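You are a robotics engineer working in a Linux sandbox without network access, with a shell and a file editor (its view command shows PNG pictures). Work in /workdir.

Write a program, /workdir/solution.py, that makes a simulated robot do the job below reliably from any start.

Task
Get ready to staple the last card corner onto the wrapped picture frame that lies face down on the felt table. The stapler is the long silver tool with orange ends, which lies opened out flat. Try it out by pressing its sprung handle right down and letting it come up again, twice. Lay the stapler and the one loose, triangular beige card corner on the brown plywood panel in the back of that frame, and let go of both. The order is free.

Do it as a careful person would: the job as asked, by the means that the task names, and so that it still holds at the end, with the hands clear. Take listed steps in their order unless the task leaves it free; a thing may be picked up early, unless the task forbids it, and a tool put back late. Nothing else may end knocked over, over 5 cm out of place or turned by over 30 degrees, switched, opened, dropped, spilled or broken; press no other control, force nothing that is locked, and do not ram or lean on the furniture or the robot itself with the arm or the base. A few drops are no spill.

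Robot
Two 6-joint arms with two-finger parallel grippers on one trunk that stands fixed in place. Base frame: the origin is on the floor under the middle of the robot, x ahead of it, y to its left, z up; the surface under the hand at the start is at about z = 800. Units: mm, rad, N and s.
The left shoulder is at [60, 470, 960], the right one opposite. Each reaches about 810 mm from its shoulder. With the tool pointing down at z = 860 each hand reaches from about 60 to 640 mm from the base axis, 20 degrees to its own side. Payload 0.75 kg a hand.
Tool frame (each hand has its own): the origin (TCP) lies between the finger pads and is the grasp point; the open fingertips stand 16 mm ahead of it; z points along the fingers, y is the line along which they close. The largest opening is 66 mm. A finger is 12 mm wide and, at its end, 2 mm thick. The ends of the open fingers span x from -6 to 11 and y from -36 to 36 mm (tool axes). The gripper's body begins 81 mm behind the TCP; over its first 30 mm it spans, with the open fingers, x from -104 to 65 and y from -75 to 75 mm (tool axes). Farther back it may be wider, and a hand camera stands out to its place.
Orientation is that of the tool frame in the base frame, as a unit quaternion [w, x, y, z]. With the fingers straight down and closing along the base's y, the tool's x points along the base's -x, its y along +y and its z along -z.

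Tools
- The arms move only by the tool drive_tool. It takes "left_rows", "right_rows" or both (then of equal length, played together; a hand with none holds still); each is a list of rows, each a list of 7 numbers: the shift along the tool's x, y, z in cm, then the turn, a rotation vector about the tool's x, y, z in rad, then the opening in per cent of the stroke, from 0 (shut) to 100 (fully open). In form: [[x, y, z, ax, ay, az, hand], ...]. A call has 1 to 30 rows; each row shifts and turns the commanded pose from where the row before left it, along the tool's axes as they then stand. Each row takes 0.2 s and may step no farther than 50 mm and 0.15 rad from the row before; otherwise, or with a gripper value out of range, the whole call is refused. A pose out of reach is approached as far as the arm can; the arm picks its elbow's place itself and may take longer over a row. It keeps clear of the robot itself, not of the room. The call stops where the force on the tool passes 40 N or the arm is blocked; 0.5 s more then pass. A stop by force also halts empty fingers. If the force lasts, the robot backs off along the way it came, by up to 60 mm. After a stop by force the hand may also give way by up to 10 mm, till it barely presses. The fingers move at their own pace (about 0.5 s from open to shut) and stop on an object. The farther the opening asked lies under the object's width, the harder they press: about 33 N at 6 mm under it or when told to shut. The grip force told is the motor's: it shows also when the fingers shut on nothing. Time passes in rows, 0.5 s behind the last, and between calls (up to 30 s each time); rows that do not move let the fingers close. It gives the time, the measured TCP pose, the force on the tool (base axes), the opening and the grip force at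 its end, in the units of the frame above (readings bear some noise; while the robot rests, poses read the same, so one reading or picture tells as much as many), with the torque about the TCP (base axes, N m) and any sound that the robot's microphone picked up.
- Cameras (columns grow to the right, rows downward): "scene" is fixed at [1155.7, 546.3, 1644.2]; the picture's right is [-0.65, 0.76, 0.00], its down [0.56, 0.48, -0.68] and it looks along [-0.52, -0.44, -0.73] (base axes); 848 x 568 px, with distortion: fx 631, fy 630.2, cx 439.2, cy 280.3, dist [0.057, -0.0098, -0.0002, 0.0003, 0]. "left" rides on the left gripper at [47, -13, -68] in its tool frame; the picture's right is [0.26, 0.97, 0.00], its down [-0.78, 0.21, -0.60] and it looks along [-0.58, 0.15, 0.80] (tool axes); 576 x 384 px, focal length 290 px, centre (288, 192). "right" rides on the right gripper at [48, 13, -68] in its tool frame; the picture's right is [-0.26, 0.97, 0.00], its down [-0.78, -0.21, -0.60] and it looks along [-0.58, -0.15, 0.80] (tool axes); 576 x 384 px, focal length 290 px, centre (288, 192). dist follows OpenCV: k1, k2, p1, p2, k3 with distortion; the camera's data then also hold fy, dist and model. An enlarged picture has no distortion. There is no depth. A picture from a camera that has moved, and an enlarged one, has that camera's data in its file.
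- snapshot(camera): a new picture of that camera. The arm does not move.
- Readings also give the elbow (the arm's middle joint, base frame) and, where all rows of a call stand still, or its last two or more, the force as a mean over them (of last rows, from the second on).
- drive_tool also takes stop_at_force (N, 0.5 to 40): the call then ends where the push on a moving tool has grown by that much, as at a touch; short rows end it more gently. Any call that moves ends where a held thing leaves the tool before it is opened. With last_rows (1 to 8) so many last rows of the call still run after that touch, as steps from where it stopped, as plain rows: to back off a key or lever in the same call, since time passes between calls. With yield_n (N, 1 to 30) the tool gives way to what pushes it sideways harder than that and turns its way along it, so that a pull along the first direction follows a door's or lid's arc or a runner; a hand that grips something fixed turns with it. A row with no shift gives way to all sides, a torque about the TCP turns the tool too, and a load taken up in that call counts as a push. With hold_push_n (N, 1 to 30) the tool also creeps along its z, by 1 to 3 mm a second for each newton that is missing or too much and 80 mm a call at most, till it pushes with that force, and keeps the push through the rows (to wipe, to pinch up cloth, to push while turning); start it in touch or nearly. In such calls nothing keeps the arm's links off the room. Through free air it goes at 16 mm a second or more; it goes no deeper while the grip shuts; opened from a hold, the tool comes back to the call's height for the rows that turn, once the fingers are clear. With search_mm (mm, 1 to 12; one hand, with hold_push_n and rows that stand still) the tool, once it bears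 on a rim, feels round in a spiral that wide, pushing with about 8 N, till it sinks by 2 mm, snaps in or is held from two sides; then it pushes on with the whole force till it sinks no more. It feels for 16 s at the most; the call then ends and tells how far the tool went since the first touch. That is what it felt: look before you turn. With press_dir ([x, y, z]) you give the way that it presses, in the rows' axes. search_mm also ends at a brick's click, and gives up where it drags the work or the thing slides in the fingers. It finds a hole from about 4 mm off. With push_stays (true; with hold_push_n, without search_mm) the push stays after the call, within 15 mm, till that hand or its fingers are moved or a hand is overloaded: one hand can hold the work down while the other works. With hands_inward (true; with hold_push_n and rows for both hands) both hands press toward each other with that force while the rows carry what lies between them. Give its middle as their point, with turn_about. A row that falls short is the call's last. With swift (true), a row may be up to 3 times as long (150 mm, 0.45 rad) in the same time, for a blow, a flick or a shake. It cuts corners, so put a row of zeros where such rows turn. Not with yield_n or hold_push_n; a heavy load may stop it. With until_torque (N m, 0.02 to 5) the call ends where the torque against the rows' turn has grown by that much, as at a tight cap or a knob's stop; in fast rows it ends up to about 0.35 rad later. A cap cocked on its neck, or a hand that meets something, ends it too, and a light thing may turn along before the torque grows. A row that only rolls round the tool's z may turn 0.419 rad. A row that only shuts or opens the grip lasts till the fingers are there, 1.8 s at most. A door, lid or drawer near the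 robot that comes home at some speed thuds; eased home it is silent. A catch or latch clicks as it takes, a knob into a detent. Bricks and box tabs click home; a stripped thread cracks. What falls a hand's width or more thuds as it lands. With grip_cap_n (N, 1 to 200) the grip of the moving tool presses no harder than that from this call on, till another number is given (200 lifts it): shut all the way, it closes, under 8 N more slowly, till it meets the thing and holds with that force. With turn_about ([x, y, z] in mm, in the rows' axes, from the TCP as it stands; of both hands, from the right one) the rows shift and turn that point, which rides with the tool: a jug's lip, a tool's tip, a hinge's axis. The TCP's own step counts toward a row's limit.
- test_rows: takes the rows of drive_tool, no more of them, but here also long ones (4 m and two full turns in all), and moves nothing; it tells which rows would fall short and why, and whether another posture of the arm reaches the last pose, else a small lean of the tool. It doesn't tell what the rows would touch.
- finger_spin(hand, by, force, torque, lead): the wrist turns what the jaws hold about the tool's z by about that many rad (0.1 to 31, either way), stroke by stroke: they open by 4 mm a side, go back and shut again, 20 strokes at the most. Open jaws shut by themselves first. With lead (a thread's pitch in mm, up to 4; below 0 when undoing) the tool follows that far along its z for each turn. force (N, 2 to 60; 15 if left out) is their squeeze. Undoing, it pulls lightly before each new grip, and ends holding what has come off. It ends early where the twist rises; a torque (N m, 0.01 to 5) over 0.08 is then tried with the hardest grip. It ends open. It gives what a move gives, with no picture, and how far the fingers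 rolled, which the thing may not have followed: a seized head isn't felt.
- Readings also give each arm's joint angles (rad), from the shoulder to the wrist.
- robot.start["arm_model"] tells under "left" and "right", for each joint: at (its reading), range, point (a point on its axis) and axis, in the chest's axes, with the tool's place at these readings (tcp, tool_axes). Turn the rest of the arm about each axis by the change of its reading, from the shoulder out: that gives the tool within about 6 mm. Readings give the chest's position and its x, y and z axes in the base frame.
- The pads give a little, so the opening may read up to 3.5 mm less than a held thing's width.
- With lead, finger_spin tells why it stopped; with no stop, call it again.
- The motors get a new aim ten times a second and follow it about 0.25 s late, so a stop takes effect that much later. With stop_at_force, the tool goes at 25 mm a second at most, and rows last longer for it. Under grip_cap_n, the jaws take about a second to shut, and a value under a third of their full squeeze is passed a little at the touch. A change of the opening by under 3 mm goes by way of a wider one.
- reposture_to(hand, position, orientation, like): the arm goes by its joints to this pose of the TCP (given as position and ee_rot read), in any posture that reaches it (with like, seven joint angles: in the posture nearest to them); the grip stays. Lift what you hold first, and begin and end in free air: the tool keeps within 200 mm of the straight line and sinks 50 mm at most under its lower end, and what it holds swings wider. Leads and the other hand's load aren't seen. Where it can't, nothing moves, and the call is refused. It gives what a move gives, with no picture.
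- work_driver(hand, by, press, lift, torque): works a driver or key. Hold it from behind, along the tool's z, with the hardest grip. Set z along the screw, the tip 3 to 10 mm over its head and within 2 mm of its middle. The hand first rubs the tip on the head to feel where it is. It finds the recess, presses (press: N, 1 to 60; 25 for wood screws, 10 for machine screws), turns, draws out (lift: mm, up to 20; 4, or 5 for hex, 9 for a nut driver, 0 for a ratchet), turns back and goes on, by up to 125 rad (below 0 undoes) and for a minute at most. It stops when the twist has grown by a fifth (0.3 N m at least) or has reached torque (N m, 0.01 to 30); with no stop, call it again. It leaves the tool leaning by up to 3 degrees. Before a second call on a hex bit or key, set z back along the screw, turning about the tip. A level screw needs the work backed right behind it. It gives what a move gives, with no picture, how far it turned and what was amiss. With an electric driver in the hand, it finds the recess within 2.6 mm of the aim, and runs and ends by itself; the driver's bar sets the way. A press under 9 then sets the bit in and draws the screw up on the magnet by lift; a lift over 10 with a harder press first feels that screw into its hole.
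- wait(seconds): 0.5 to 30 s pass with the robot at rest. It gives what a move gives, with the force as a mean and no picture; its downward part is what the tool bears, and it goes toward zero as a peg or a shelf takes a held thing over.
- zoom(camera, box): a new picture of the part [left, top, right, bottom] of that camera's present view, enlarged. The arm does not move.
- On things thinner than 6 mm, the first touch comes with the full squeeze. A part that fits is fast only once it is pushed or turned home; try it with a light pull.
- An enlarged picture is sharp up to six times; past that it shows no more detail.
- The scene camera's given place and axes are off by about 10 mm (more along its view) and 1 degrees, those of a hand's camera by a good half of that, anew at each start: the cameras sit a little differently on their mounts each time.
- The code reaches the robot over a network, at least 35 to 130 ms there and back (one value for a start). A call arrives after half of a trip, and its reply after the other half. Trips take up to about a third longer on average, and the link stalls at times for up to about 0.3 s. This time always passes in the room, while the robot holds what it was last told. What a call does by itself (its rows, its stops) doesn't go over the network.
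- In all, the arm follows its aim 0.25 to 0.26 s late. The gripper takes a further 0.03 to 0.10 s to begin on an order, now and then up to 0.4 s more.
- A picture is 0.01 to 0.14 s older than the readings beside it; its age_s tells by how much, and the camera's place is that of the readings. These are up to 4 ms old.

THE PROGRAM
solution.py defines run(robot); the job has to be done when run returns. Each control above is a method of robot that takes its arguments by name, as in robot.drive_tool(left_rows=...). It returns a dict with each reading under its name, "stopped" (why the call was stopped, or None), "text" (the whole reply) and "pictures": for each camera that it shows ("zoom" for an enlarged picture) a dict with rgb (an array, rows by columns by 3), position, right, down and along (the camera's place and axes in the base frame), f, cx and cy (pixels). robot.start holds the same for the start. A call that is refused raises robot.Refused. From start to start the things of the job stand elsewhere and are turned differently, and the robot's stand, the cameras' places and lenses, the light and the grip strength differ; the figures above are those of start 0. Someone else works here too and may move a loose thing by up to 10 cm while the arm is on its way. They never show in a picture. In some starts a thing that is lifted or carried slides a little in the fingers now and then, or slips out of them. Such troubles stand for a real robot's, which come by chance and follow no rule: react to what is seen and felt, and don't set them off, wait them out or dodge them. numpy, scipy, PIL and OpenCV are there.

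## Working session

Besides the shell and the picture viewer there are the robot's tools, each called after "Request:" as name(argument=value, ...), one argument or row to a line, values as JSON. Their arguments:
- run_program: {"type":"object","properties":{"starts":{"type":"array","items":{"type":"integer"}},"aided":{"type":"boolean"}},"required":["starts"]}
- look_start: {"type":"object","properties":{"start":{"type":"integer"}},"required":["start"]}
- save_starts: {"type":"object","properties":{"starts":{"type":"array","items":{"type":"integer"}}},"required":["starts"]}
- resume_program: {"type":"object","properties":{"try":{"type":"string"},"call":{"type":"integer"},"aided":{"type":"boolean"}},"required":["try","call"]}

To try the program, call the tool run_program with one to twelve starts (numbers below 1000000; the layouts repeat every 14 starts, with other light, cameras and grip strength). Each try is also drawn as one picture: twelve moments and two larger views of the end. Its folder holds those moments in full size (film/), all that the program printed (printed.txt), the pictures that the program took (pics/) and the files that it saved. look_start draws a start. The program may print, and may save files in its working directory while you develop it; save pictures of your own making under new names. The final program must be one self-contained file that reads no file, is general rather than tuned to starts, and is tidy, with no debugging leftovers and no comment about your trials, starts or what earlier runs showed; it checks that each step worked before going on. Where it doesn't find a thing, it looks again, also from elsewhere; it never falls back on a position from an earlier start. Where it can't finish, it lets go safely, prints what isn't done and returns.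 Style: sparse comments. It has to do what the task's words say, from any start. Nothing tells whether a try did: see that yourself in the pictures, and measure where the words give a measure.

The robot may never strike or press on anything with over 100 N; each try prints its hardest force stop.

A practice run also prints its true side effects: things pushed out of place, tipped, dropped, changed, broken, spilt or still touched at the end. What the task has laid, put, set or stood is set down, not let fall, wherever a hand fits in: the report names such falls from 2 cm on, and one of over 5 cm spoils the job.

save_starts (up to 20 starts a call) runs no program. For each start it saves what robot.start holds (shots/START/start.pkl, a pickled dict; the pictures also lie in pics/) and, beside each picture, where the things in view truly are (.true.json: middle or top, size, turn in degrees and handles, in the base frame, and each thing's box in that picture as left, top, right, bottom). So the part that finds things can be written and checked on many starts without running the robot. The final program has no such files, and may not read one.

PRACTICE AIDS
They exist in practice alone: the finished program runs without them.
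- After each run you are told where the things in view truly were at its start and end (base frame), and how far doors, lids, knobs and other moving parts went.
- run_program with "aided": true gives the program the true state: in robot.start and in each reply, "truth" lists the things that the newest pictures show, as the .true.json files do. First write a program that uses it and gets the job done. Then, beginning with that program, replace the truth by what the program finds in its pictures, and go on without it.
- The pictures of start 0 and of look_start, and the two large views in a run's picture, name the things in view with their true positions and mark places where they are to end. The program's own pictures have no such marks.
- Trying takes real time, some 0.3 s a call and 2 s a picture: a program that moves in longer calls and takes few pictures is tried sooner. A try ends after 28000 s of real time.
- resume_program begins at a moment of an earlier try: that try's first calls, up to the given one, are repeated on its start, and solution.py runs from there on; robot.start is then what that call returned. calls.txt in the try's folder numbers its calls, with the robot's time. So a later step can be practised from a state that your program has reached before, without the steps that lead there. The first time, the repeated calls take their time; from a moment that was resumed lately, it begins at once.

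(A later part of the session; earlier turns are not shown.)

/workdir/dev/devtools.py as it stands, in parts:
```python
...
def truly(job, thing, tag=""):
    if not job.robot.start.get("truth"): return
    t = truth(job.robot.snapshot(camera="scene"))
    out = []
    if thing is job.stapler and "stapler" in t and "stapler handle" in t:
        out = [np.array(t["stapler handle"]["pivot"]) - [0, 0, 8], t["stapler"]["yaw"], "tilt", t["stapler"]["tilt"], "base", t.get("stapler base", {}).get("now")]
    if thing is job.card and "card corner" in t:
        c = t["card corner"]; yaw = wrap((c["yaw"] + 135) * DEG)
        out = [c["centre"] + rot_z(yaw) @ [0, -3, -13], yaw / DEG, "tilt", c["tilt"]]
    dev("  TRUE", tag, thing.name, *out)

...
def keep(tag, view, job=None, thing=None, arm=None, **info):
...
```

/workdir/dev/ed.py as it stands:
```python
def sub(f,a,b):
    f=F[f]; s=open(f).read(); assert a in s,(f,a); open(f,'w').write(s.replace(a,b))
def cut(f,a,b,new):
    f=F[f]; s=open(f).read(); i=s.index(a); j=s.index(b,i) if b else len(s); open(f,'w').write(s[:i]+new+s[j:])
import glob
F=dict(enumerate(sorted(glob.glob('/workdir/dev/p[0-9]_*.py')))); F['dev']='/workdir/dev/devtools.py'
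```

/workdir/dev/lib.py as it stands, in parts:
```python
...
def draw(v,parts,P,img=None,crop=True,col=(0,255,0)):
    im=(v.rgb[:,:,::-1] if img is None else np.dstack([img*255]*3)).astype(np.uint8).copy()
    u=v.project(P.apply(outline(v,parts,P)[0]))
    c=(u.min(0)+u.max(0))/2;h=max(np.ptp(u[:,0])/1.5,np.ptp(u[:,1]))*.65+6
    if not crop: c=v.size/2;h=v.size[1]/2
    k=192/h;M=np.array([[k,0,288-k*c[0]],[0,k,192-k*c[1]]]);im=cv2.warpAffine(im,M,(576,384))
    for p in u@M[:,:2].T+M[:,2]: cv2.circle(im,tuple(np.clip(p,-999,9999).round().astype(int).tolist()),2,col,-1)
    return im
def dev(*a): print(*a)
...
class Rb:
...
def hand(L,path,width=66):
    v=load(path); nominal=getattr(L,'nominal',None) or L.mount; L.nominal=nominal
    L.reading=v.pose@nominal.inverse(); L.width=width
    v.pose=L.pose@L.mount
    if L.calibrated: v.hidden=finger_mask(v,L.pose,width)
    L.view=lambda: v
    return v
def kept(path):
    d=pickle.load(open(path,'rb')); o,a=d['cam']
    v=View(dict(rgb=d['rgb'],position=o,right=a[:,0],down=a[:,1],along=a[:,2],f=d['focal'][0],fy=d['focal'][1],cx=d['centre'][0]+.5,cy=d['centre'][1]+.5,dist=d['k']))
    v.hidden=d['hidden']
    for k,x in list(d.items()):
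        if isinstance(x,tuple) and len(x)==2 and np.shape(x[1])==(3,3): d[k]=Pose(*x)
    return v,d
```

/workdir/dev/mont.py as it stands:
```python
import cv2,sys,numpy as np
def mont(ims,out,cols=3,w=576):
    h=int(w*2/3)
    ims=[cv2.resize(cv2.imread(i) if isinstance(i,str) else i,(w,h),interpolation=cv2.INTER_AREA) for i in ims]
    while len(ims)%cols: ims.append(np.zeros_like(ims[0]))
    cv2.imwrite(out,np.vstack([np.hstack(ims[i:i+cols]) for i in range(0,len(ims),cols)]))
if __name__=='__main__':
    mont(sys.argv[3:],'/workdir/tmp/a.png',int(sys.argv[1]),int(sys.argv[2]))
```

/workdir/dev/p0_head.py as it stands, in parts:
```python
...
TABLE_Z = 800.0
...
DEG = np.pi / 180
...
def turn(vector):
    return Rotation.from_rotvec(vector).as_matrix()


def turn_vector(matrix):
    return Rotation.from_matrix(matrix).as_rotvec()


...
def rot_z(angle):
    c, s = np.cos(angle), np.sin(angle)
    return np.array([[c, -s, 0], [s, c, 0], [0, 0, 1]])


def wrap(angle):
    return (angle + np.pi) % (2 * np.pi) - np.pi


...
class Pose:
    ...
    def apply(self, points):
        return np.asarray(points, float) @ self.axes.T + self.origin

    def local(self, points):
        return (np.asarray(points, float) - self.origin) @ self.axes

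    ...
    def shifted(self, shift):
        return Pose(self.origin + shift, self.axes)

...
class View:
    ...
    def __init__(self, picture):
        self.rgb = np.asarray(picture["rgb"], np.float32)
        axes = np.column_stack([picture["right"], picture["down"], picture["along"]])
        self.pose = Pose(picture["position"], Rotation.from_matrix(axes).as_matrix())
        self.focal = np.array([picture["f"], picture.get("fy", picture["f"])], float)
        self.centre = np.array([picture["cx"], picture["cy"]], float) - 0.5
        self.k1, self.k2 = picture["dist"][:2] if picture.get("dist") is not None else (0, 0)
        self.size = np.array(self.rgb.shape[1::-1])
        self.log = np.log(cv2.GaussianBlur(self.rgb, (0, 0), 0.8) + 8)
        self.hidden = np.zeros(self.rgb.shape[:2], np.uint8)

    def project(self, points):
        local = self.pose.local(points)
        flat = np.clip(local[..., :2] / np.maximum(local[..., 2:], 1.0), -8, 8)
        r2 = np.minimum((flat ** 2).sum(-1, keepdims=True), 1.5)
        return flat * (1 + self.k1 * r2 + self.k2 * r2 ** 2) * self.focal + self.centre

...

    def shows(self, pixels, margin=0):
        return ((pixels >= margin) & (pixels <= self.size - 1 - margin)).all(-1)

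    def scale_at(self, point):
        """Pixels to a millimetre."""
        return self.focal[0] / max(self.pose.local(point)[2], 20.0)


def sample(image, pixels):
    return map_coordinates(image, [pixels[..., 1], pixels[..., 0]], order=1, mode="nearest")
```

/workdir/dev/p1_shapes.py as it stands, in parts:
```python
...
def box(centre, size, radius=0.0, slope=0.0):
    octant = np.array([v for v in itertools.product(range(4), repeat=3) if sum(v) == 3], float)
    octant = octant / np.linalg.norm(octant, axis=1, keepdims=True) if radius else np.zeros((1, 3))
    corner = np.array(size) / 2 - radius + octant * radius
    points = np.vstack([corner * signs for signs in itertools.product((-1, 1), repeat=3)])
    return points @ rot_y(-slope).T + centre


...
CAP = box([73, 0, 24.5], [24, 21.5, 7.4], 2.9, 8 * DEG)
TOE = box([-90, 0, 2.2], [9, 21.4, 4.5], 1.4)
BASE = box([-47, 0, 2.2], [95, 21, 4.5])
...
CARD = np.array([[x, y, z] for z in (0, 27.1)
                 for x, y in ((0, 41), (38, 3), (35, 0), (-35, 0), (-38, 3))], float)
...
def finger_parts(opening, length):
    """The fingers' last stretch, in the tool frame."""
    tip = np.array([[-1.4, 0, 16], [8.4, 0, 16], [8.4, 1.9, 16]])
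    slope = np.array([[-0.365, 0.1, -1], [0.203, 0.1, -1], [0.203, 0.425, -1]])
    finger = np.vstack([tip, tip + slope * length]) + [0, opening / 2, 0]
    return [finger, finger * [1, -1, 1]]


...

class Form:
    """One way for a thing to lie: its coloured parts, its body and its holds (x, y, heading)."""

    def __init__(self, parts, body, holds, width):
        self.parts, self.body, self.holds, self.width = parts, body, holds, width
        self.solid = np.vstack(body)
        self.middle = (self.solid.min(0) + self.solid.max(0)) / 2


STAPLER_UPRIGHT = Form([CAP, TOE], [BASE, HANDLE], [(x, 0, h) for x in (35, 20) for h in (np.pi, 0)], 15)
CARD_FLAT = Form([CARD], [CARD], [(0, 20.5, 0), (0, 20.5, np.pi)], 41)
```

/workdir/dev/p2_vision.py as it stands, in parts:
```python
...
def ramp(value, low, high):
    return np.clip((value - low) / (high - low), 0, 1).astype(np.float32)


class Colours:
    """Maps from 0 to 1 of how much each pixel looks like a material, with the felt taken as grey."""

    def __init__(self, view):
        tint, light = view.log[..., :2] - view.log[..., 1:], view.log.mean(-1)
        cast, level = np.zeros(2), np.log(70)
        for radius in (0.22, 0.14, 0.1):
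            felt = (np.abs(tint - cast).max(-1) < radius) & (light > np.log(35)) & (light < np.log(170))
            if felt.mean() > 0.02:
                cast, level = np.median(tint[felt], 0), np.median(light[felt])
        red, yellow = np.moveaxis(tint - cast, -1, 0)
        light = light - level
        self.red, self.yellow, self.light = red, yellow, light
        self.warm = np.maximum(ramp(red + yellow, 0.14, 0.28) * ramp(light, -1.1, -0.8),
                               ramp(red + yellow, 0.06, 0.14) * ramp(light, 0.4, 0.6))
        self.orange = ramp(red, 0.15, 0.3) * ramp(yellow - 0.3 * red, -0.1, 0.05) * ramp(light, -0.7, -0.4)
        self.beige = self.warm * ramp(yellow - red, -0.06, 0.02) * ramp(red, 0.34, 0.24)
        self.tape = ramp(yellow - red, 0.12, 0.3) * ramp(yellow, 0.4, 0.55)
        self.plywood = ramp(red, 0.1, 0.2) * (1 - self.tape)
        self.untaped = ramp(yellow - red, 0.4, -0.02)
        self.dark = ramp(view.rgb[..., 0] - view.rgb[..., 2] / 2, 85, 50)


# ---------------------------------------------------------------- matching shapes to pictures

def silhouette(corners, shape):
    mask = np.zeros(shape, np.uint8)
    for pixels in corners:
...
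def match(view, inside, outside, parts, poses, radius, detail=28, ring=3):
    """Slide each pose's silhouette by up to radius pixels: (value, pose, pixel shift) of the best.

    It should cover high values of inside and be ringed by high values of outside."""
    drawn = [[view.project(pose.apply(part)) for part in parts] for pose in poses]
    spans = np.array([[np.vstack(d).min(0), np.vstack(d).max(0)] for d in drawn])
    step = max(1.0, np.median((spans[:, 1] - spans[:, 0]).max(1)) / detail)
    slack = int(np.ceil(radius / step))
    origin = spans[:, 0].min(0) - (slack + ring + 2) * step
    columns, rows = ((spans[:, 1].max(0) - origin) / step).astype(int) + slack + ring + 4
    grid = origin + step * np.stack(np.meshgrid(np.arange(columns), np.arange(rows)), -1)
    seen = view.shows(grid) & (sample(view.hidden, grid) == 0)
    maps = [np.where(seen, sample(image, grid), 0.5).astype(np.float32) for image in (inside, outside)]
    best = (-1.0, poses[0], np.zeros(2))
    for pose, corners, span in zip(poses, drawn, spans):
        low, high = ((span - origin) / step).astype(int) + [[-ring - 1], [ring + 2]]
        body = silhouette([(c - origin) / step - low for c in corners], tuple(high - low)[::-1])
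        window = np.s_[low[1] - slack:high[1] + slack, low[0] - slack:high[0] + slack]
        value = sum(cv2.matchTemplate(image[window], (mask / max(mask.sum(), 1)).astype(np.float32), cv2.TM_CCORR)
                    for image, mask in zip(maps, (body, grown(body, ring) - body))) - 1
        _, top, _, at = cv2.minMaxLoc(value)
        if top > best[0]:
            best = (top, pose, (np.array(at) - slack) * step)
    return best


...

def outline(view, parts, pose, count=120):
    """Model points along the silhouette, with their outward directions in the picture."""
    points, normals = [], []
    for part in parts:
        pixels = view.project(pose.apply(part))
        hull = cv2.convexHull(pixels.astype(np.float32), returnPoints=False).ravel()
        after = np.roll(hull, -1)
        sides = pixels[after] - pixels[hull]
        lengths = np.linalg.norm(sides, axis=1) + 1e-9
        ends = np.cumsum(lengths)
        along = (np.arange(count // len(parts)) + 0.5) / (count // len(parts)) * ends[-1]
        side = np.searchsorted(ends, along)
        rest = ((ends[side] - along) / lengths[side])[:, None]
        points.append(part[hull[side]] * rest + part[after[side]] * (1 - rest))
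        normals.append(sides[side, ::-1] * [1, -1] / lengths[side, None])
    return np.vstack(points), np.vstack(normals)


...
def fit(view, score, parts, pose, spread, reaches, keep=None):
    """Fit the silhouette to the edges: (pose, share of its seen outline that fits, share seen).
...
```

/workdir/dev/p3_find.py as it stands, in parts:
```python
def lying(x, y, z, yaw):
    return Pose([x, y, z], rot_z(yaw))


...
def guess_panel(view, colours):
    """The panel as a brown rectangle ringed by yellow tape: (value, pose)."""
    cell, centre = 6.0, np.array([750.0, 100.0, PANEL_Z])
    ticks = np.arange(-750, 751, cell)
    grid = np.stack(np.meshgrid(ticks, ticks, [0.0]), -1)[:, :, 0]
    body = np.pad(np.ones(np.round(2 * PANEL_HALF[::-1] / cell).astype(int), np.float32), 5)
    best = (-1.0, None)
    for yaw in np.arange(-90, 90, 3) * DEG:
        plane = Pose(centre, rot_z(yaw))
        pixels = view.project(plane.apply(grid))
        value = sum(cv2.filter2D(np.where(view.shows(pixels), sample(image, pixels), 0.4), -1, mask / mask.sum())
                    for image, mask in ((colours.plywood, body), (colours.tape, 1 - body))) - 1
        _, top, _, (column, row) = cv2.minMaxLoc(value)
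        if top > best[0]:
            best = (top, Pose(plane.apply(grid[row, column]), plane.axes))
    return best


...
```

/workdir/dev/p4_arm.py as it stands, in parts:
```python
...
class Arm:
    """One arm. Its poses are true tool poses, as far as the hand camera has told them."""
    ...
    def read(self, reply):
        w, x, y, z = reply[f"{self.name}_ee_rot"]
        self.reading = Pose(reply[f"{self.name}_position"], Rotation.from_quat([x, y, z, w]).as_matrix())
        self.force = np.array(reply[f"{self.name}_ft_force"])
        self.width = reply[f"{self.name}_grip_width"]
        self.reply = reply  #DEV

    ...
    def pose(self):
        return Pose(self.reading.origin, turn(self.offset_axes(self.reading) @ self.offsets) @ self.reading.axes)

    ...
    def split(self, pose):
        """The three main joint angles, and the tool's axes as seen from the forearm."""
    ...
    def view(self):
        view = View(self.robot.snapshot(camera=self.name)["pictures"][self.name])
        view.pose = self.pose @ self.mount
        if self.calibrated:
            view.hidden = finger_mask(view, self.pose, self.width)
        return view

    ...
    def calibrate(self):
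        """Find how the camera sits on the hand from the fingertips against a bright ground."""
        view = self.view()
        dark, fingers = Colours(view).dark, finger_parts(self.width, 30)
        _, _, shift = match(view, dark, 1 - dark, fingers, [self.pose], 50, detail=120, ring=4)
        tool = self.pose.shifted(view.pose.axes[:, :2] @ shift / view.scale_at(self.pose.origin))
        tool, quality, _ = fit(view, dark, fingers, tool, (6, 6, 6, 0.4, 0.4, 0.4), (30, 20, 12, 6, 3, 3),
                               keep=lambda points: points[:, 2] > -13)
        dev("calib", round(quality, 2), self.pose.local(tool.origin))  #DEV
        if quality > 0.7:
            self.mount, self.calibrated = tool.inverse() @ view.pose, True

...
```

View /workdir/tmp/a.png

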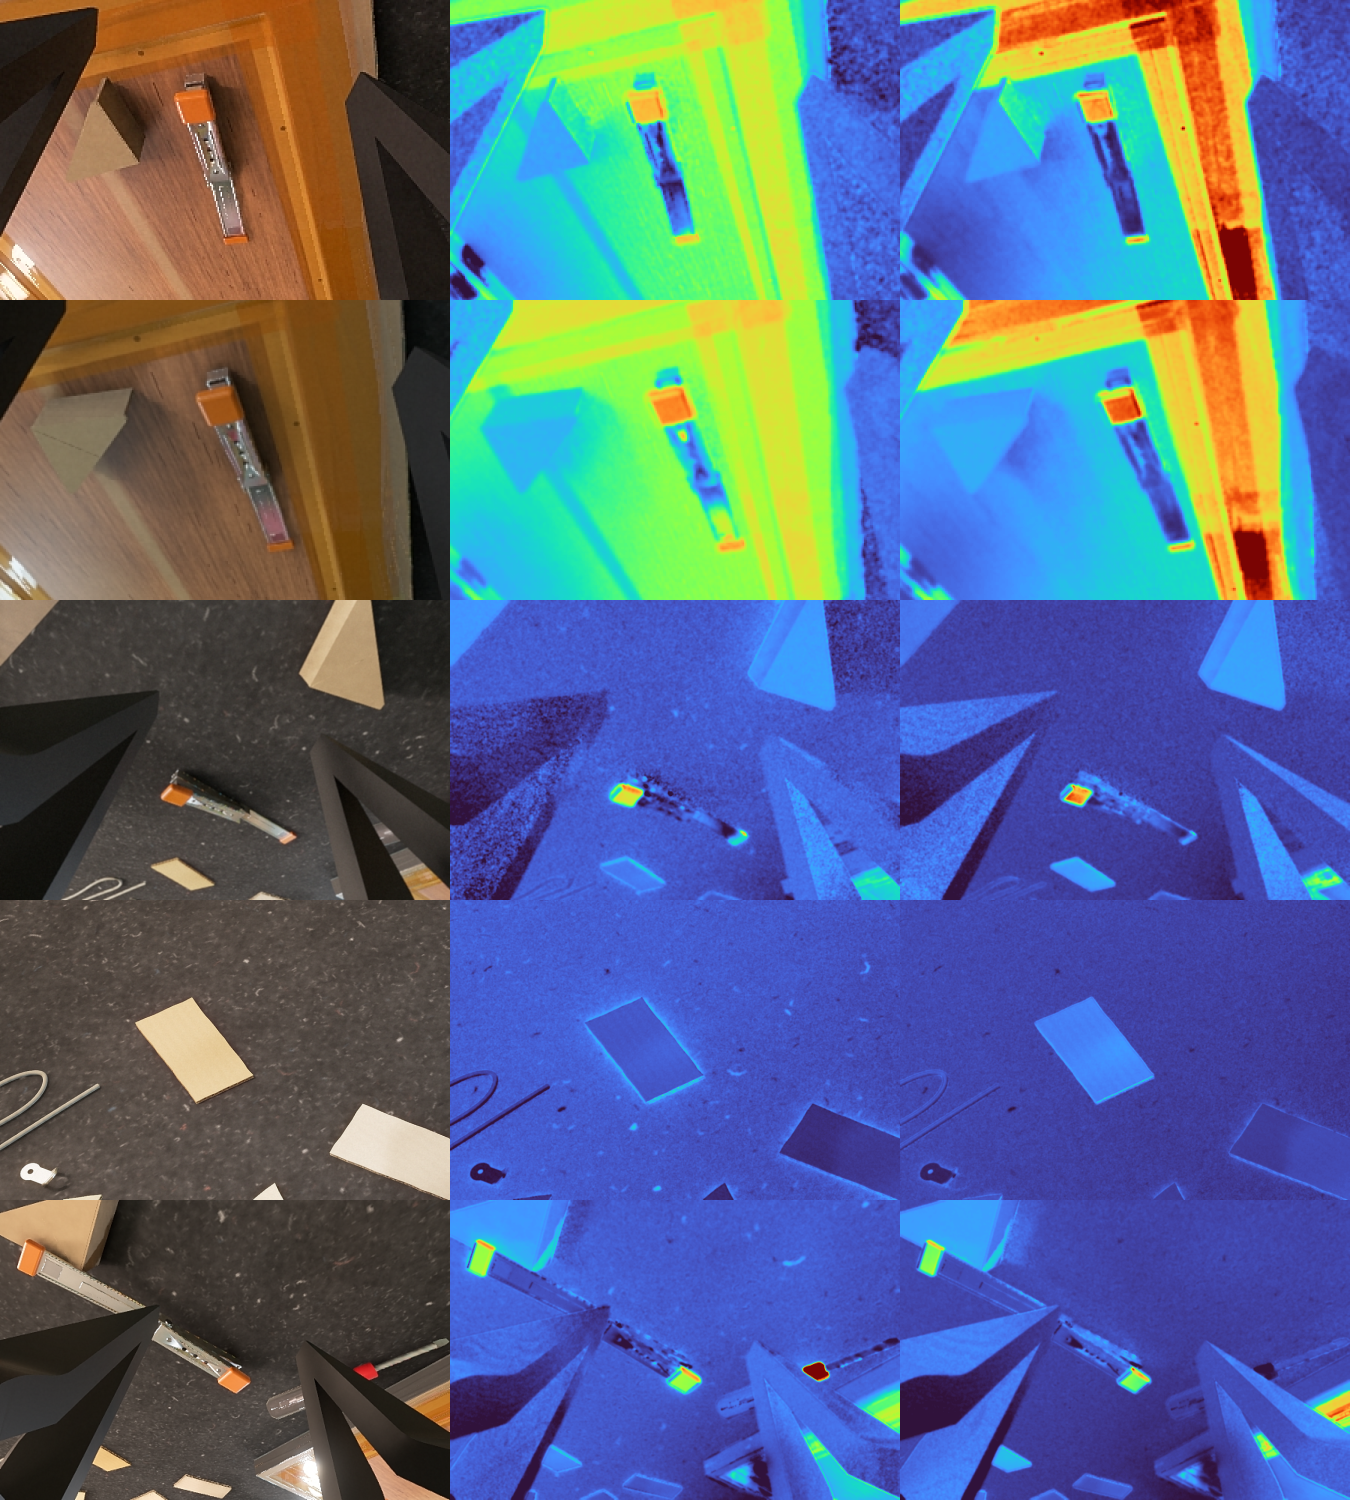

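```bash
cd /workdir && grep -H 'TRUE lifted\|TRUE carried\|TRUE put' runs/011_start*/dev.txt | sed 's/runs.011_start//; s/.dev.txt:TRUE//; s/card corner/card/; s/\[[^]]*\] \([0-9.]*\) \(stapler\|card\)/\1 \2/; s/ base.*//' | awk '{printf "%s | ", $0} /put/{print ""}' | cut -c1-190; grep -H 'TROUBLE\|^text' runs/011_start{15,16,17,18,20,22,25,27}/dev.txt | cut -c10-140
```

```text
15 lifted 15.6 stapler [426. 166. 843.] -153.0 tilt 0 | 15 lifted 15.6 stapler [477. 192. 838.] -156.0 tilt 1 | 15 carried 15.2 stapler [766. 339. 845.] -168.0 tilt 2 | 15 put stapler [764. 
15 lifted 39.4 card [312.2 -41.9 829. ] -111.0 tilt 0 | 15 carried 39.4 card [721.9 250.2 842. ] -22.0 tilt 1 | 15 put card [722.8 249.2 822. ] -23.0 tilt 0 | 
16 lifted 15.4 stapler [449. 106. 842.] -93.0 tilt 0 | 16 carried 15.4 stapler [445. 182. 840.] 164.0 tilt 0 | 16 put stapler [446. 183. 800.] 164.0 tilt 0 | 
16 lifted 15.4 stapler [447. 181. 844.] 164.0 tilt 1 | 16 carried 15.4 stapler [770. 358. 845.] -163.0 tilt 2 | 16 put stapler [775. 357. 821.] -163.0 tilt 0 | 
16 lifted 38.4 card [372.6 89.2 847. ] -53.0 tilt 1 | 16 carried 38.4 card [730.3 258.1 848. ] -13.0 tilt 2 | 16 put card [731.3 258.1 822. ] -13.0 tilt 0 | 
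17 lifted 15.6 stapler [451. 53. 836.] 137.0 tilt 1 | 17 carried 15.6 stapler [770. 324. 843.] 177.0 tilt 0 | 17 put stapler [769. 324. 821.] 177.0 tilt 0 | 
17 lifted 38.9 card [310.5 27.3 841. ] -55.0 tilt 0 | 17 carried 38.9 card [314.9 -1.8 842. ] -21.0 tilt 0 | 17 put card [316. -3.8 800. ] -20.0 tilt 0 | 
17 lifted 39.0 card [317. -3.8 843. ] -19.0 tilt 0 | 17 carried 39.0 card [728.1 243.1 839. ] -17.0 tilt 0 | 17 put card [731.1 242.1 822. ] -17.0 tilt 0 | 
18 lifted 14.9 stapler [ 445. -117. 850.] -133.0 tilt 0 | 18 carried 14.9 stapler [430. -20. 851.] -170.0 tilt 1 | 18 put stapler [432. -18. 800.] -171.0 tilt 0 | 
18 lifted 15.5 stapler [431. -17. 842.] -171.0 tilt 0 | 18 carried 15.5 stapler [765. 355. 840.] -163.0 tilt 1 | 18 put stapler [768. 354. 821.] -163.0 tilt 0 | 
18 lifted 38.6 card [263. -29.3 845. ] -41.0 tilt 1 | 18 carried 38.6 card [735.4 260.1 841. ] -12.0 tilt 1 | 18 put card [738.4 258.1 822. ] -12.0 tilt 0 | 
20 lifted 15.2 stapler [450. -27. 837.] -26.0 tilt 0 | 20 carried 15.2 stapler [394. 47. 843.] 70.0 tilt 1 | 20 put stapler [394. 47. 800.] 70.0 tilt 0 | 
20 lifted 15.6 stapler [395. 49. 840.] 69.0 tilt 0 | 20 carried 15.6 stapler [765. 358. 837.] -162.0 tilt 0 | 20 put stapler [766. 360. 821.] -162.0 tilt 0 | 
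20 lifted 39.0 card [271.1 200.1 842. ] 135.0 tilt 0 | 20 carried 39.0 card [311.3 84.3 841. ] -115.0 tilt 1 | 20 put card [309.3 83.3 800. ] -115.0 tilt 0 | 
20 lifted 38.6 card [308.3 81.3 841. ] -115.0 tilt 0 | 20 carried 38.6 card [735.6 266.5 842. ] 147.0 tilt 1 | 20 put card [736.6 265.5 822. ] 147.0 tilt 0 | 
22 lifted 15.8 stapler [458. 197. 838.] -134.0 tilt 0 | 22 carried 15.8 stapler [767. 349. 843.] -162.0 tilt 0 | 22 put stapler [768. 350. 821.] -162.0 tilt 0 | 
22 lifted 39.2 card [353.8 -39.9 844. ] 15.0 tilt 1 | 22 carried 39.2 card [736.1 248.1 840. ] -17.0 tilt 1 | 22 put card [737.1 248.1 822. ] -17.0 tilt 0 | 
24 lifted 15.2 stapler [469. 43. 837.] -63.0 tilt 1 | 25 lifted 15.3 stapler [424. 142. 838.] 9.0 tilt 1 | 25 carried 15.3 stapler [430. 168. 840.] 81.0 tilt 0 | 25 put stapler [430. 166. 80
25 lifted 15.6 stapler [431. 167. 838.] 81.0 tilt 0 | 25 carried 15.6 stapler [765. 348. 841.] -163.0 tilt 0 | 25 put stapler [765. 353. 821.] -163.0 tilt 0 | 
25 lifted 39.1 card [378. -10.5 846. ] 81.0 tilt 1 | 25 carried 39.1 card [733.7 261.5 839. ] 146.0 tilt 1 | 25 put card [736.7 261.5 822. ] 146.0 tilt 0 | 
27 lifted 15.5 stapler [404. 108. 837.] 176.0 tilt 0 | 27 carried 15.5 stapler [761. 359. 835.] -162.0 tilt 2 | 27 put stapler [765. 358. 821.] -162.0 tilt 0 | 
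27 lifted 38.9 card [401.6 42. 836. ] -173.0 tilt 1 | 27 carried 37.6 card [736.6 273.5 847. ] 147.0 tilt 8 | 27 put card [738.6 274.5 822. ] 147.0 tilt 0 | 
start15/dev.txt:text ['stopped in row 10 (left hand): the held thing left the tool; the commanded pose is now the measured one']
start15/dev.txt:TROUBLE the left arm was stopped: stopped in row 10 (left hand): the held thing left the tool; the commanded pose i
start15/dev.txt:TROUBLE the fingers did not get down beside the card corner
start15/dev.txt:TROUBLE the fingers did not get down beside the card corner
start15/dev.txt:TROUBLE the fingers did not get down beside the card corner
start15/dev.txt:TROUBLE the fingers did not get down beside the card corner
start18/dev.txt:TROUBLE the stapler is not where it was
start22/dev.txt:TROUBLE the left hand's camera does not show the panel
start22/dev.txt:TROUBLE the left hand's camera does not show the panel
start22/dev.txt:TROUBLE the left hand's camera does not show the panel
start22/dev.txt:TROUBLE the left hand's camera does not show the panel
start22/dev.txt:TROUBLE the stapler is not where it was
start25/dev.txt:TROUBLE the stapler is not where it was
```

```bash
cd /workdir && grep -v '^follow' runs/011_start22/dev.txt | head -24 | cut -c1-80 | tr '\n' '|'; echo; grep -n -m1 'transfer left card' runs/011_start15/dev.txt; awk '/transfer left card/{c++} c==1' runs/011_start15/dev.txt | head -16 | cut -c1-110;  python3 dev/mont.py 3 450 $(ls runs/011_start22/pics/*left.png | sed -n 2,4p) $(ls runs/011_start22/pics/*scene.png | sed -n 2,3p)
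```

```text
scene panel 0.93 0.95 [872.8 263.1 821.3] 15.59|calib 0.47 [ 1.6 -3.5 -4.9]|calib 0.47 [ 1.5 -3.6 -4.7]|calib 0.47 [ 1.5 -3.6 -4.5]|TROUBLE the left hand's camera does not show the panel|TRUE stapler [462. 125. 800.] -116.0 tilt 0 base 0.0|TRUE card corner [353.8 -37.9 800. ] 15.0 tilt 0|scene panel 0.93 0.98 [872.6 263. 821.4] 15.58|calib 0.49 [ 1.6 -3.6 -4.9]|calib 0.49 [ 1.7 -3.5 -5. ]|calib 0.47 [ 1.4 -3.6 -4.5]|TROUBLE the left hand's camera does not show the panel|TRUE stapler [462. 125. 800.] -116.0 tilt 0 base 0.0|TRUE card corner [353.8 -37.9 800. ] 15.0 tilt 0|scene panel 0.93 0.98 [872.7 262.9 821.5] 15.61|calib 0.47 [ 1.4 -3.6 -4.4]|calib 0.49 [ 1.7 -3.5 -5.1]|calib 0.47 [ 1.4 -3.6 -4.5]|TROUBLE the left hand's camera does not show the panel|TRUE stapler [462. 125. 800.] -116.0 tilt 0 base 0.0|TRUE card corner [353.8 -37.9 800. ] 15.0 tilt 0|scene panel 0.93 0.95 [872.8 263.1 821.3] 15.54|calib 0.49 [ 1.6 -3.6 -4.8]|calib 0.47 [ 1.6 -3.6 -4.8]|
95:transfer left card corner [ 0. 20.5 21.5] 39.0 to [725. 260. 826.4] -23.37
transfer left card corner [ 0. 20.5 21.5] 39.0 to [725. 260. 826.4] -23.37
follow [1. 1. 1.] [-1.2 0.8 2. ] [ 0.5 -0.1 1.1]
confirm card corner 0.06 1.0 [-2.8 0.3 -0.3] 2.85
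CHEAT
follow [-1. 1. -1.] [ 1.9 6. -5. ] [-1.2 0.7 1.2]
follow [ 0. 1. -1.] [-1.9 28.3 2.3] [ 1.9 -2. 16.7]
down [ 1.9 -2. 16.7] [-13.4 18. 12.3]
follow [0. 1. 1.] [-1.5 7.5 1.8] [ 0.1 -0.9 5.5]
TROUBLE the fingers did not get down beside the card corner
TRUE stapler [764. 340. 821.] -168.0 tilt 0 base None
TRUE card corner [324.1 -36.3 800. ] -104.0 tilt 0
follow [ 0. -1. -1.] [ 1.6 -0.2 -7.2] [-1.2 0.8 -2.7]
follow [-1. 1. -1.] [ -0.1 -14.8 1.8] [ 0. 0.7 -7.2]
recognise card corner [(array([322.3, -33.7, 804.9]), -104, 1.0, 1.0), (array([348.2, -53.1, 803.5]), 32, 0.57
inspect left card corner [322.8 -33.6 805. ] -103.95
TRUE card corner [324.1 -36.3 800. ] -104.0 tilt 0
```

View /workdir/tmp/a.png

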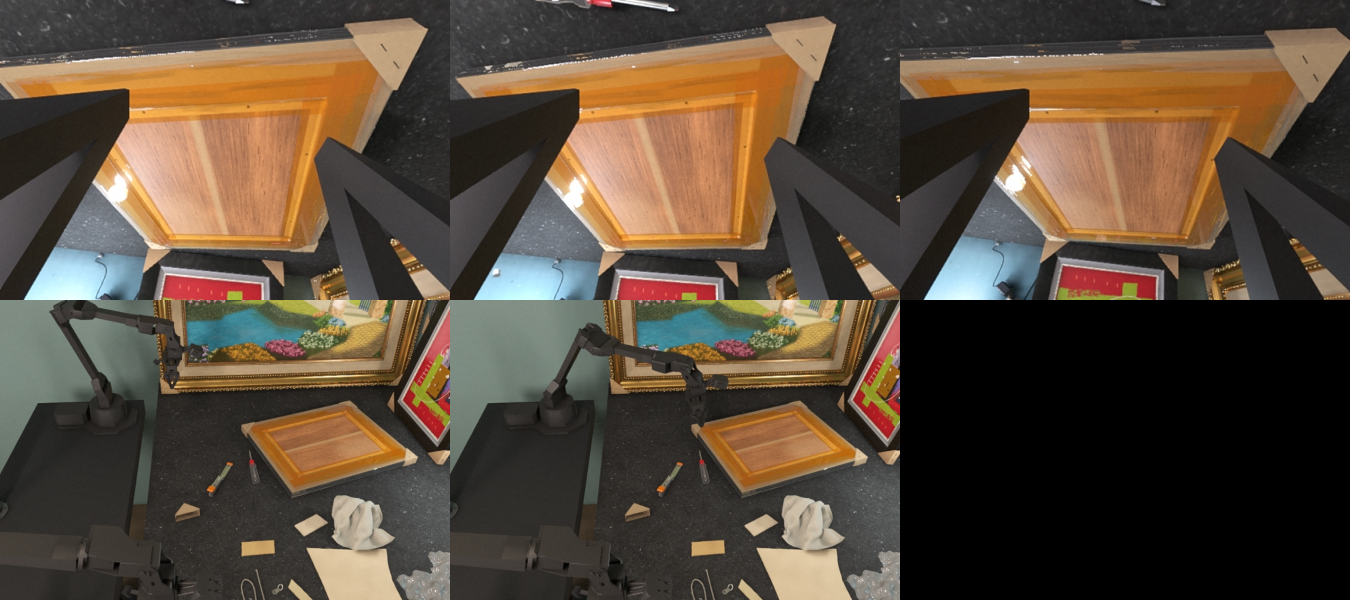

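```bash
cd /workdir && cat > dev/t12.py <<'EOF'
from lib import *
import os
ims=[]
for r in sorted(glob.glob('/workdir/runs/01[01]_start*')):
    f=sorted(glob.glob(r+'/pics/*left.png'))[1]
    L=Arm(Rb(0),'left'); v=hand(L,f)
    dark,fingers=Colours(v).dark,finger_parts(66,30)
    _,_,shift=match(v,dark,1-dark,fingers,[L.pose],50,detail=120,ring=4)
    t0=L.pose.shifted(v.pose.axes[:,:2]@shift/v.scale_at(L.pose.origin))
    out=[]
    for sp in (.4,.8):
        t,q,_=fit(v,dark,fingers,t0,(6,6,6,sp,sp,sp),(30,20,12,6,3,3),keep=lambda p:p[:,2]>-13)
        out+=[round(q,2),L.pose.local(t.origin),turn_vector(L.pose.axes.T@t.axes)/DEG]
        if r.endswith('22'): ims.append(draw(v,fingers,t,crop=False)); ims.append(draw(v,fingers,t,dark,crop=False))
    print(r[-8:],v.focal[0].round(),*out)
mont(ims[:2],'/workdir/tmp/a.png',2,700)
EOF
cd dev && python3 t12.py
```

```text
0_start0 290.0 1.0 [ 0.7 -4.4 -4.2] [ 0.2 -0.1 -0.1] 1.0 [ 0.7 -4.4 -4.3] [ 0.4 -0.3 -0. ]
0_start1 290.0 0.96 [-4.1  2.1  4.1] [-0. -0.  0.] 0.96 [-4.1  2.1  4.1] [ 0.  -0.   0.1]
0_start2 290.0 0.97 [ 7.2 -3.3 -6.5] [ 0.3 -0.  -0.3] 0.96 [ 7.3 -3.3 -6.6] [ 0.5 -0.1 -0.3]
0_start3 290.0 0.87 [  2.   -3.4 -11.1] [ 0.1  0.2 -0.1] 0.87 [  2.   -3.4 -11.1] [ 0.1  0.4 -0.1]
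0_start4 290.0 0.92 [ 4.8 -1.2 -9.1] [-0.3  0.   0.3] 0.94 [ 4.8 -1.2 -9.1] [-0.5  0.1  0.3]
0_start5 290.0 1.0 [-5.9 -5.   3.2] [-0.1  0.1  0.3] 1.0 [-5.9 -4.9  3.2] [-0.1  0.2  0.4]
_start14 290.0 0.96 [ 1.   4.6 -4.8] [-0.5 -0.1  0.7] 0.95 [ 0.9  4.6 -4.9] [-0.7 -0.4  0.7]
_start15 290.0 0.95 [-10.   -0.6  10.9] [ 0.  -0.1  0.1] 0.95 [-10.   -0.5  10.8] [ 0.2 -0.4  0.3]
_start16 290.0 0.96 [ 4.8 -0.9 -2.5] [-0.1 -0.   0.1] 0.96 [ 4.8 -0.9 -2.4] [-0.2  0.   0.1]
_start17 290.0 0.99 [-6.6 -2.4  5.7] [ 0.1 -0.1 -0.1] 0.99 [-6.6 -2.4  5.7] [ 0.3 -0.2 -0.1]
_start18 290.0 0.97 [-7.6  8.9  7.2] [ 0.1 -0.  -0.2] 0.97 [-7.6  8.8  7.2] [ 0.1 -0.1 -0.3]
_start20 290.0 0.92 [ 8.  -2.2 -8.6] [-0.1  0.   0.1] 0.92 [ 8.  -2.2 -8.6] [-0.1  0.   0.1]
_start22 290.0 0.49 [ 0.1 -4.4 -4.7] [ 0.  -0.1 -0.1] 0.49 [-0.3 -4.7 -3.6] [ 0.1 -0.3 -0.4]
_start23 290.0 0.95 [-8.1 -3.8 -2.3] [-0.1  0.   0.1] 0.95 [-8.1 -3.7 -2.3] [0.  0.  0.2]
_start24 290.0 0.98 [-8.4  4.2  2.4] [-0.2 -0.   0.3] 0.98 [-8.4  4.2  2.4] [-0.3 -0.   0.3]
_start25 290.0 0.95 [ 3.5 -1.4 -7.3] [-0.1 -0.   0.1] 0.95 [ 3.5 -1.4 -7.3] [-0.1 -0.   0.1]
_start27 290.0 1.0 [ 2.2 -5.8  1.9] [-0.2  0.   0.5] 1.0 [ 2.2 -5.7  1.9] [-0.   0.1  0.6]
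```

View /workdir/tmp/a.png

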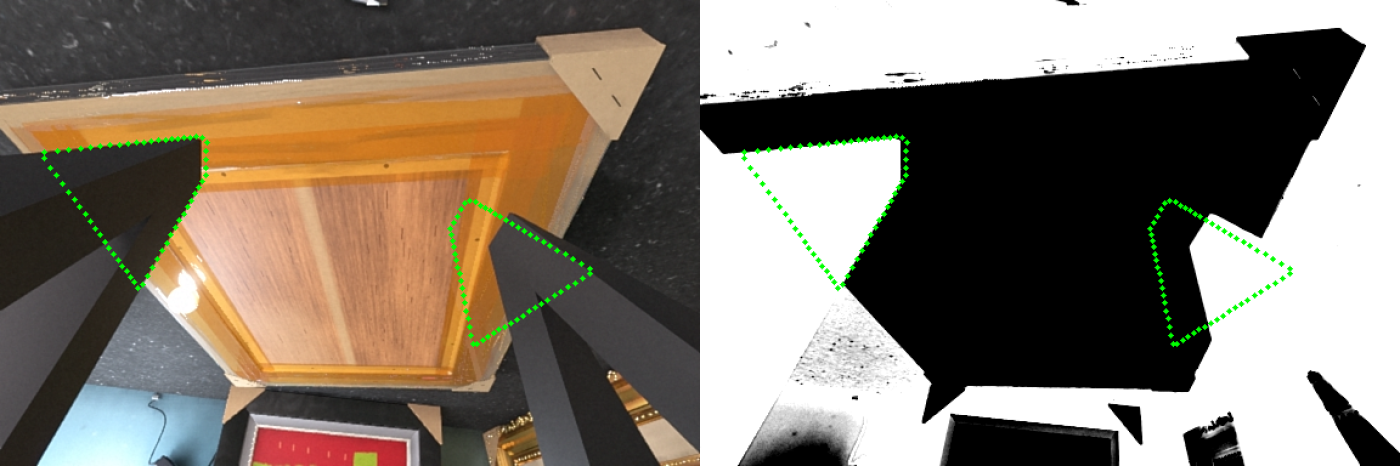

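```bash
cd /workdir && cp -r dev dev_v1 && python3 - <<'EOF'
exec(open('/workdir/dev/ed.py').read())
sub(0,'''        self.log = np.log(cv2.GaussianBlur(self.rgb, (0, 0), 0.8) + 8)
''','''        log = np.log(cv2.GaussianBlur(self.rgb, (0, 0), 0.8) + 8)
        self.light, self.tint = log.mean(-1), log[..., :2] - log[..., 1:]
        self.tones = [1.7 * self.light, 3 * self.tint[..., 0], 2 * self.tint[..., 1]]
''')
cut(2,'class Colours:','# ---------------------------------------------------------------- matching','''class Colours:
    """Maps from 0 to 1 of how much each pixel looks like a material, with the felt taken as grey."""

    def __init__(self, view):
        cast, level = np.zeros(2), np.log(70)
        for radius in (0.22, 0.14, 0.1):
            felt = (np.abs(view.tint - cast).max(-1) < radius) & (np.abs(view.light - np.log(77)) < 0.8)
            if felt.mean() > 0.02:
                cast, level = np.median(view.tint[felt], 0), np.median(view.light[felt])
        red, yellow = np.moveaxis(view.tint - cast, -1, 0).astype(np.float32)
        light = view.light - level
        self.red, self.yellow, self.light = red, yellow, light  #DEV
        spot = int(36 * view.focal[0] / max(view.pose.origin[2] - TABLE_Z - 50, 50))
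        redder = cv2.morphologyEx(cv2.medianBlur(red, 3), cv2.MORPH_TOPHAT, np.ones((spot | 1,) * 2, np.uint8))
        self.warm = np.maximum(ramp(red + yellow, 0.14, 0.28) * ramp(light, -1.1, -0.8),
                               ramp(red + yellow, 0.06, 0.14) * ramp(light, 0.4, 0.6))
        self.orange = (ramp(red, 0.12, 0.26) * ramp(red - yellow, 0.55, 0.35) * ramp(light, -0.7, -0.4)
                       * ramp(redder, -0.03, 0.22))
        self.steel = ramp(yellow, 0.4, 0.05)
        self.tape = ramp(yellow - red, 0.12, 0.3) * ramp(yellow, 0.4, 0.55)
        self.beige = self.warm * ramp(yellow - 1.3 * red, -0.14, 0.0) * ramp(yellow, 0.85, 0.55)
        self.plywood = ramp(red, 0.1, 0.2) * (1 - self.tape)
        self.untaped = ramp(yellow - red, 0.4, -0.02)
        self.dark = ramp(view.rgb[..., 0] - view.rgb[..., 2] / 2, 85, 50)


''')
cut(2,'def outline(',None,'''def outline(view, part, pose, count):
    """Model points along a part's silhouette, with their outward directions in the picture."""
    pixels = view.project(pose.apply(part))
    hull = cv2.convexHull(pixels.astype(np.float32), returnPoints=False).ravel()
    after = np.roll(hull, -1)
    sides = pixels[after] - pixels[hull]
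    lengths = np.linalg.norm(sides, axis=1) + 1e-9
    ends = np.cumsum(lengths)
    along = (np.arange(count) + 0.5) / count * ends[-1]
    side = np.searchsorted(ends, along)
    rest = ((ends[side] - along) / lengths[side])[:, None]
    return part[hull[side]] * rest + part[after[side]] * (1 - rest), sides[side, ::-1] * [1, -1] / lengths[side, None]


def edge_strength(inner, outer):
    """How clearly a material ends between two samples, each of its score and the tones."""
    jump = ramp(np.linalg.norm(inner[1:] - outer[1:], axis=0), 0.1, 0.5)
    return 0.6 * (inner[0] - outer[0]) + 0.4 * inner[0] * jump


def search(view, parts, pose, radius, swing):
    """The likeliest pose within a radius and a swing on the level: (value, pose).

    parts are pairs of a convex solid and the map of its material."""
    middle = pose.apply(np.mean([solid.mean(0) for solid, _ in parts], 0))
    ticks = np.linspace(-1, 1, 2 * int(radius / 2.5) + 1) * radius
    shifts = np.stack(np.meshgrid(ticks, ticks, [0.0]), -1).reshape(-1, 1, 3)
    best = (-np.inf, pose)
    for angle in np.linspace(-1, 1, 2 * int(swing / DEG / 2.5) + 1) * swing:
        turned, value = pose.turned(rot_z(angle), middle), 0
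        for solid, score in parts:
            points, normals = outline(view, solid, turned, 24)
            pixels = view.project(turned.apply(points) + shifts)
            across = normals * max(1.5, 1.8 * view.scale_at(turned.apply(solid.mean(0))))
            inner, outer = (np.array([sample(image, pixels + side * across) for image in (score, *view.tones)])
                            for side in (-1, 1))
            value += np.where(view.sees(pixels), edge_strength(inner, outer), 0.1).mean(1) / len(parts)
        if value.max() > best[0]:
            best = (value.max(), turned.shifted(shifts[value.argmax(), 0]))
    return best


def edge_offsets(view, score, pixels, normals, reach):
    """How far along each normal the material ends, and how clear that edge is."""
    half = int(np.clip(reach / 2, 5, 8))
    steps = np.arange(-2 * reach - half, 2 * reach + half + 1) / 2
    line = pixels[:, None] + steps[:, None] * normals[:, None]
    sums = np.cumsum([sample(image, line) for image in (score, *view.tones)], -1) / half
    fall = edge_strength(sums[..., half:-half] - sums[..., :-2 * half], sums[..., 2 * half:] - sums[..., half:-half])
    places = steps[half:-half] + 0.25
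    best = (fall * (1 - 0.3 * (places / reach) ** 2)).argmax(1)
    offsets = places[best]

    # The exact place is where the colour is half way from the inner to the outer one.
    fine = offsets[:, None] + np.linspace(-2.5, 2.5, 11)
    line = pixels[:, None] + fine[..., None] * normals[:, None]
    colour = np.stack([sample(view.rgb[..., c], line) for c in range(3)], -1)
    outer = colour[:, -2:].mean(1, keepdims=True)
    span = colour[:, :2].mean(1, keepdims=True) - outer
    contrast = (span ** 2).sum(-1)
    share = np.clip(((colour - outer) * span).sum(-1) / (contrast + 1e-6), 0, 1)
    offsets = offsets + np.where(contrast[:, 0] > 400, (share.mean(1) - 0.5) * 5.5, 0)
    return offsets, fall[np.arange(len(best)), best]


def fit(view, parts, pose, spread, reaches, keep=None):
    """Fit the silhouette to the edges: (pose, share of its seen outline that fits, share seen).

    spread tells how far the pose may be off: mm along, then degrees about its own x, y and z."""
    spread = np.array(spread, float) * [1, 1, 1, DEG, DEG, DEG]
    middle = pose.apply(np.mean([solid.mean(0) for solid, _ in parts], 0))

    def moved(change):
        shift, rotation = (change * spread).reshape(2, 3) @ pose.axes.T
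        return pose.turned(turn(rotation), middle).shifted(shift)

    def edges(solid, score, now, reach):
        points, normals = outline(view, solid, now, 160 // len(parts))
        pixels = view.project(now.apply(points))
        return points, normals, pixels, *edge_offsets(view, score, pixels, normals, reach)

    change = np.zeros(6)
    for reach in reaches:
        found = [edges(solid, score, moved(change), reach) for solid, score in parts]
        points, normals, pixels, offsets, fall = map(np.concatenate, zip(*found))
        seen = view.sees(pixels) & (keep(points) if keep else True)
        slopes = np.column_stack([((view.project(moved(change + d).apply(points)) - pixels) * normals).sum(1)
                                  for d in np.eye(6) * 1e-3]) * 1e3
        tolerance, step = max(0.8, reach / 3), np.zeros(6)
        for widen in (3, 2, 1, 1):
            misfit = (offsets - slopes @ step) / (tolerance * widen)
            weights = seen * ramp(fall, 0.1, 0.7) / (1 + misfit ** 2) ** 2 / (1 + tolerance) ** 2
            step = np.linalg.solve(slopes.T * weights @ slopes + np.eye(6), slopes.T @ (weights * offsets) - change)
        change = change + step
    close = np.abs(offsets - slopes @ step) < np.maximum(1.5, view.scale_at(moved(change).apply(points)))
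    fit.detail = [round(float(g.sum() / max(s.sum(), 1)), 1) for g, s in zip((seen & close & (fall > 0.18)).reshape(len(parts), -1), seen.reshape(len(parts), -1))]  #DEV
    return moved(change), (seen & close & (fall > 0.18)).sum() / max(seen.sum(), 1), seen.mean()


''')
sub(0,'''    def shows(self, pixels, margin=0):
        return ((pixels >= margin) & (pixels <= self.size - 1 - margin)).all(-1)

    def scale_at(self, point):
        """Pixels to a millimetre."""
        return self.focal[0] / max(self.pose.local(point)[2], 20.0)
''','''    def sees(self, pixels):
        return ((pixels >= 2) & (pixels <= self.size - 3)).all(-1) & (sample(self.hidden, pixels) == 0)

    def scale_at(self, points):
        """Pixels to a millimetre."""
        return self.focal[0] / np.maximum(self.pose.local(points)[..., 2], 20.0)
''')
sub(2,'seen = view.shows(grid) & (sample(view.hidden, grid) == 0)','seen = view.sees(grid)')
sub(3,'view.shows(pixels)','view.sees(pixels)')
cut(1,'BASE = ','CAP_TOP','''BASE = box([-45, 0, 2], [81, 20, 4])
HANDLE = np.vstack([box([-4, 0, 7], [0, 18, 14]), box([61, 0, 12], [0, 18, 24])])
NOSE = box([73, 0, 7], [24, 16, 14])
''')
cut(1,'class Form:',None,'''class Form:
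    """One way for a thing to lie: its parts with their materials, and its holds (x, y, heading)."""

    def __init__(self, parts, holds, width):
        self.parts, self.holds, self.width = parts, holds, width
        self.solid = np.vstack([solid for solid, _ in parts])
        self.middle = (self.solid.min(0) + self.solid.max(0)) / 2

    def coloured(self, colours):
        return [(solid, getattr(colours, material)) for solid, material in self.parts]


STAPLER_UPRIGHT = Form([(CAP, "orange"), (TOE, "orange"), (BASE, "steel"), (HANDLE, "steel")],
                       [(x, 0, h) for x in (35, 20) for h in (np.pi, 0)], 15)
CARD_FLAT = Form([(CARD, "beige")], [(0, 20.5, 0), (0, 20.5, np.pi)], 41)


''')
cut(4,'        dark, fingers = Colours','        dev("calib"','''        dark, fingers = Colours(view).dark, finger_parts(self.width, 30)
        poses = [self.pose.shifted(depth * view.pose.axes[:, 2]) for depth in range(-24, 25, 4)]
        _, tool, shift = match(view, dark, 1 - dark, fingers, poses, 60, detail=120, ring=4)
        tool = tool.shifted(view.pose.axes[:, :2] @ shift / view.scale_at(tool.origin))
        tool, quality, _ = fit(view, [(finger, dark) for finger in fingers], tool, (6, 6, 6, 0.5, 0.5, 0.5),
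                               (30, 20, 12, 6, 3, 3), keep=lambda points: points[:, 2] > -13)
''')
s=open('/workdir/dev/lib.py').read()
s=s.replace("u=v.project(P.apply(outline(v,parts,P)[0]))","u=v.project(P.apply(np.vstack([outline(v,p[0] if isinstance(p,tuple) else p,P,120//len(parts))[0] for p in parts])))")
open('/workdir/dev/lib.py','w').write(s)
EOF
cat > dev/t13.py <<'EOF'
from lib import *
from multiprocessing import Pool
tags=sys.argv[1].split(',')
def one(f):
    v,d=kept(f)
    if not d['true']: return None
    form=STAPLER_UPRIGHT if d['thing']=='stapler' else CARD_FLAT
    parts=form.coloured(Colours(v)); P=d['pose']; T=lying(*d['true'][:4])
    t0=time.time()
    val,S=search(v,parts,P,15,8*DEG)
    Q,q,s=fit(v,parts,S,(4,4,4,.7,.7,2),(12,6,3,3))
    moved=np.abs(T.apply(form.solid)-P.apply(form.solid)).max()
    return f,d['thing'],moved,val,q,s,fit.detail,Q.apply(form.middle)-P.apply(form.middle),Q.apply(form.middle)-T.apply(form.middle),wrap(Q.yaw-T.yaw)/DEG,time.time()-t0,draw(v,parts,Q)
fs=[f for t in tags for f in sorted(glob.glob(f'/workdir/runs/{sys.argv[2]}/v*_{t}.pkl'))]
R=[r for r in Pool(8).map(one,fs) if r]
show=[]
for name in ('stapler','card corner'):
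    A=[r for r in R if r[1]==name and r[2]<25]; B=[r for r in R if r[1]==name and r[2]>=25]
    print(name,len(A),'q pct',np.percentile([r[4] for r in A],[0,10,50,90]).round(2).tolist(),'val',np.percentile([r[3] for r in A],[0,10,50,90]).round(2).tolist(),'time',round(np.mean([r[10] for r in A]),2))
    for r in sorted(A,key=lambda r:r[4])[:4]+sorted(A,key=lambda r:-np.linalg.norm(r[7]))[:2]+B[:5]:
        print(' ',r[0][23:-4],'moved %d val %.2f q %.2f s %.2f'%r[2:6],*r[6:9],round(r[9],1))
    show+=[r[11] for r in sorted(A,key=lambda r:r[4])[:4]+sorted(A,key=lambda r:-np.linalg.norm(r[7]))[:2]]
mont(show,'/workdir/tmp/a.png',4,375)
EOF
cd dev; nproc; python3 t13.py confirm '011*'
```

```text
2
stapler 52 q pct [0.32, 0.52, 0.6, 0.78] val [0.21, 0.25, 0.33, 0.5] time 0.38
  18/v014_confirm moved 2 val 0.33 q 0.32 s 0.81 [0.9, 0.2, 0.0, 0.2] [-0.  -0.4 -1.2] [-0.   1.6 -2.1] 0.5
  16/v015_confirm moved 6 val 0.31 q 0.40 s 1.00 [0.8, 0.0, 0.4, 0.4] [8.7 0.4 1.7] [10.7  6.8  1.6] 2.0
  20/v009_confirm moved 4 val 0.27 q 0.44 s 0.53 [0.9, 0.0, 0.2, 0.2] [1.2 1.9 0.3] [ 1.2 -1.6  0. ] 0.2
  18/v015_confirm moved 1 val 0.33 q 0.45 s 0.80 [1.0, 0.5, 0.2, 0.2] [-0.5  1.5  0. ] [ 0.4  2.1 -0.9] 0.5
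  15/v018_confirm moved 2 val 0.50 q 0.61 s 1.00 [1.0, 0.8, 0.4, 0.2] [-1.5 11.8 -3.2] [-2.9 12.5 -1.1] 0.7
  15/v010_confirm moved 2 val 0.50 q 0.56 s 1.00 [1.0, 0.8, 0.2, 0.2] [-2.3 10.4 -3.6] [-4.4 12.2 -1. ] 1.2
  18/v003_confirm moved 126 val 0.07 q 0.07 s 0.77 [0.0, 0.0, 0.1, 0.2] [15.4 -3.4  0.6] [30.7 75.3 -0.5] -25.3
  22/v004_confirm moved 90 val 0.09 q 0.07 s 0.38 [0.0, 0.0, 0.1, 0.1] [  0.7 -14.9   0.3] [  1.6 -88.7   1.3] 22.0
  25/v004_confirm moved 103 val 0.09 q 0.02 s 0.31 [0.0, 0.0, 0.0, 0.0] [ 10.  -15.   -0.2] [-28.9  35.2   0.8] 32.4
card corner 14 q pct [0.39, 0.44, 0.9, 0.99] val [0.41, 0.42, 0.83, 0.97] time 0.12
  15/v031_confirm moved 10 val 0.41 q 0.39 s 1.00 [0.4] [  8.8 -15.6   0.3] [  4.  -24.2 -10. ] 0.2
  15/v028_confirm moved 10 val 0.45 q 0.41 s 1.00 [0.4] [  8.3 -15.6   0.4] [  3.4 -23.8  -9.8] 0.1
  15/v037_confirm moved 8 val 0.42 q 0.50 s 1.00 [0.5] [  8.1 -15.7   0.3] [  2.2 -22.1  -8.1] 0.0
  15/v034_confirm moved 9 val 0.41 q 0.51 s 1.00 [0.5] [  7.6 -15.4   0.8] [  2.4 -22.1  -8.3] 0.3
  15/v031_confirm moved 10 val 0.41 q 0.39 s 1.00 [0.4] [  8.8 -15.6   0.3] [  4.  -24.2 -10. ] 0.2
  15/v037_confirm moved 8 val 0.42 q 0.50 s 1.00 [0.5] [  8.1 -15.7   0.3] [  2.2 -22.1  -8.1] 0.0
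```

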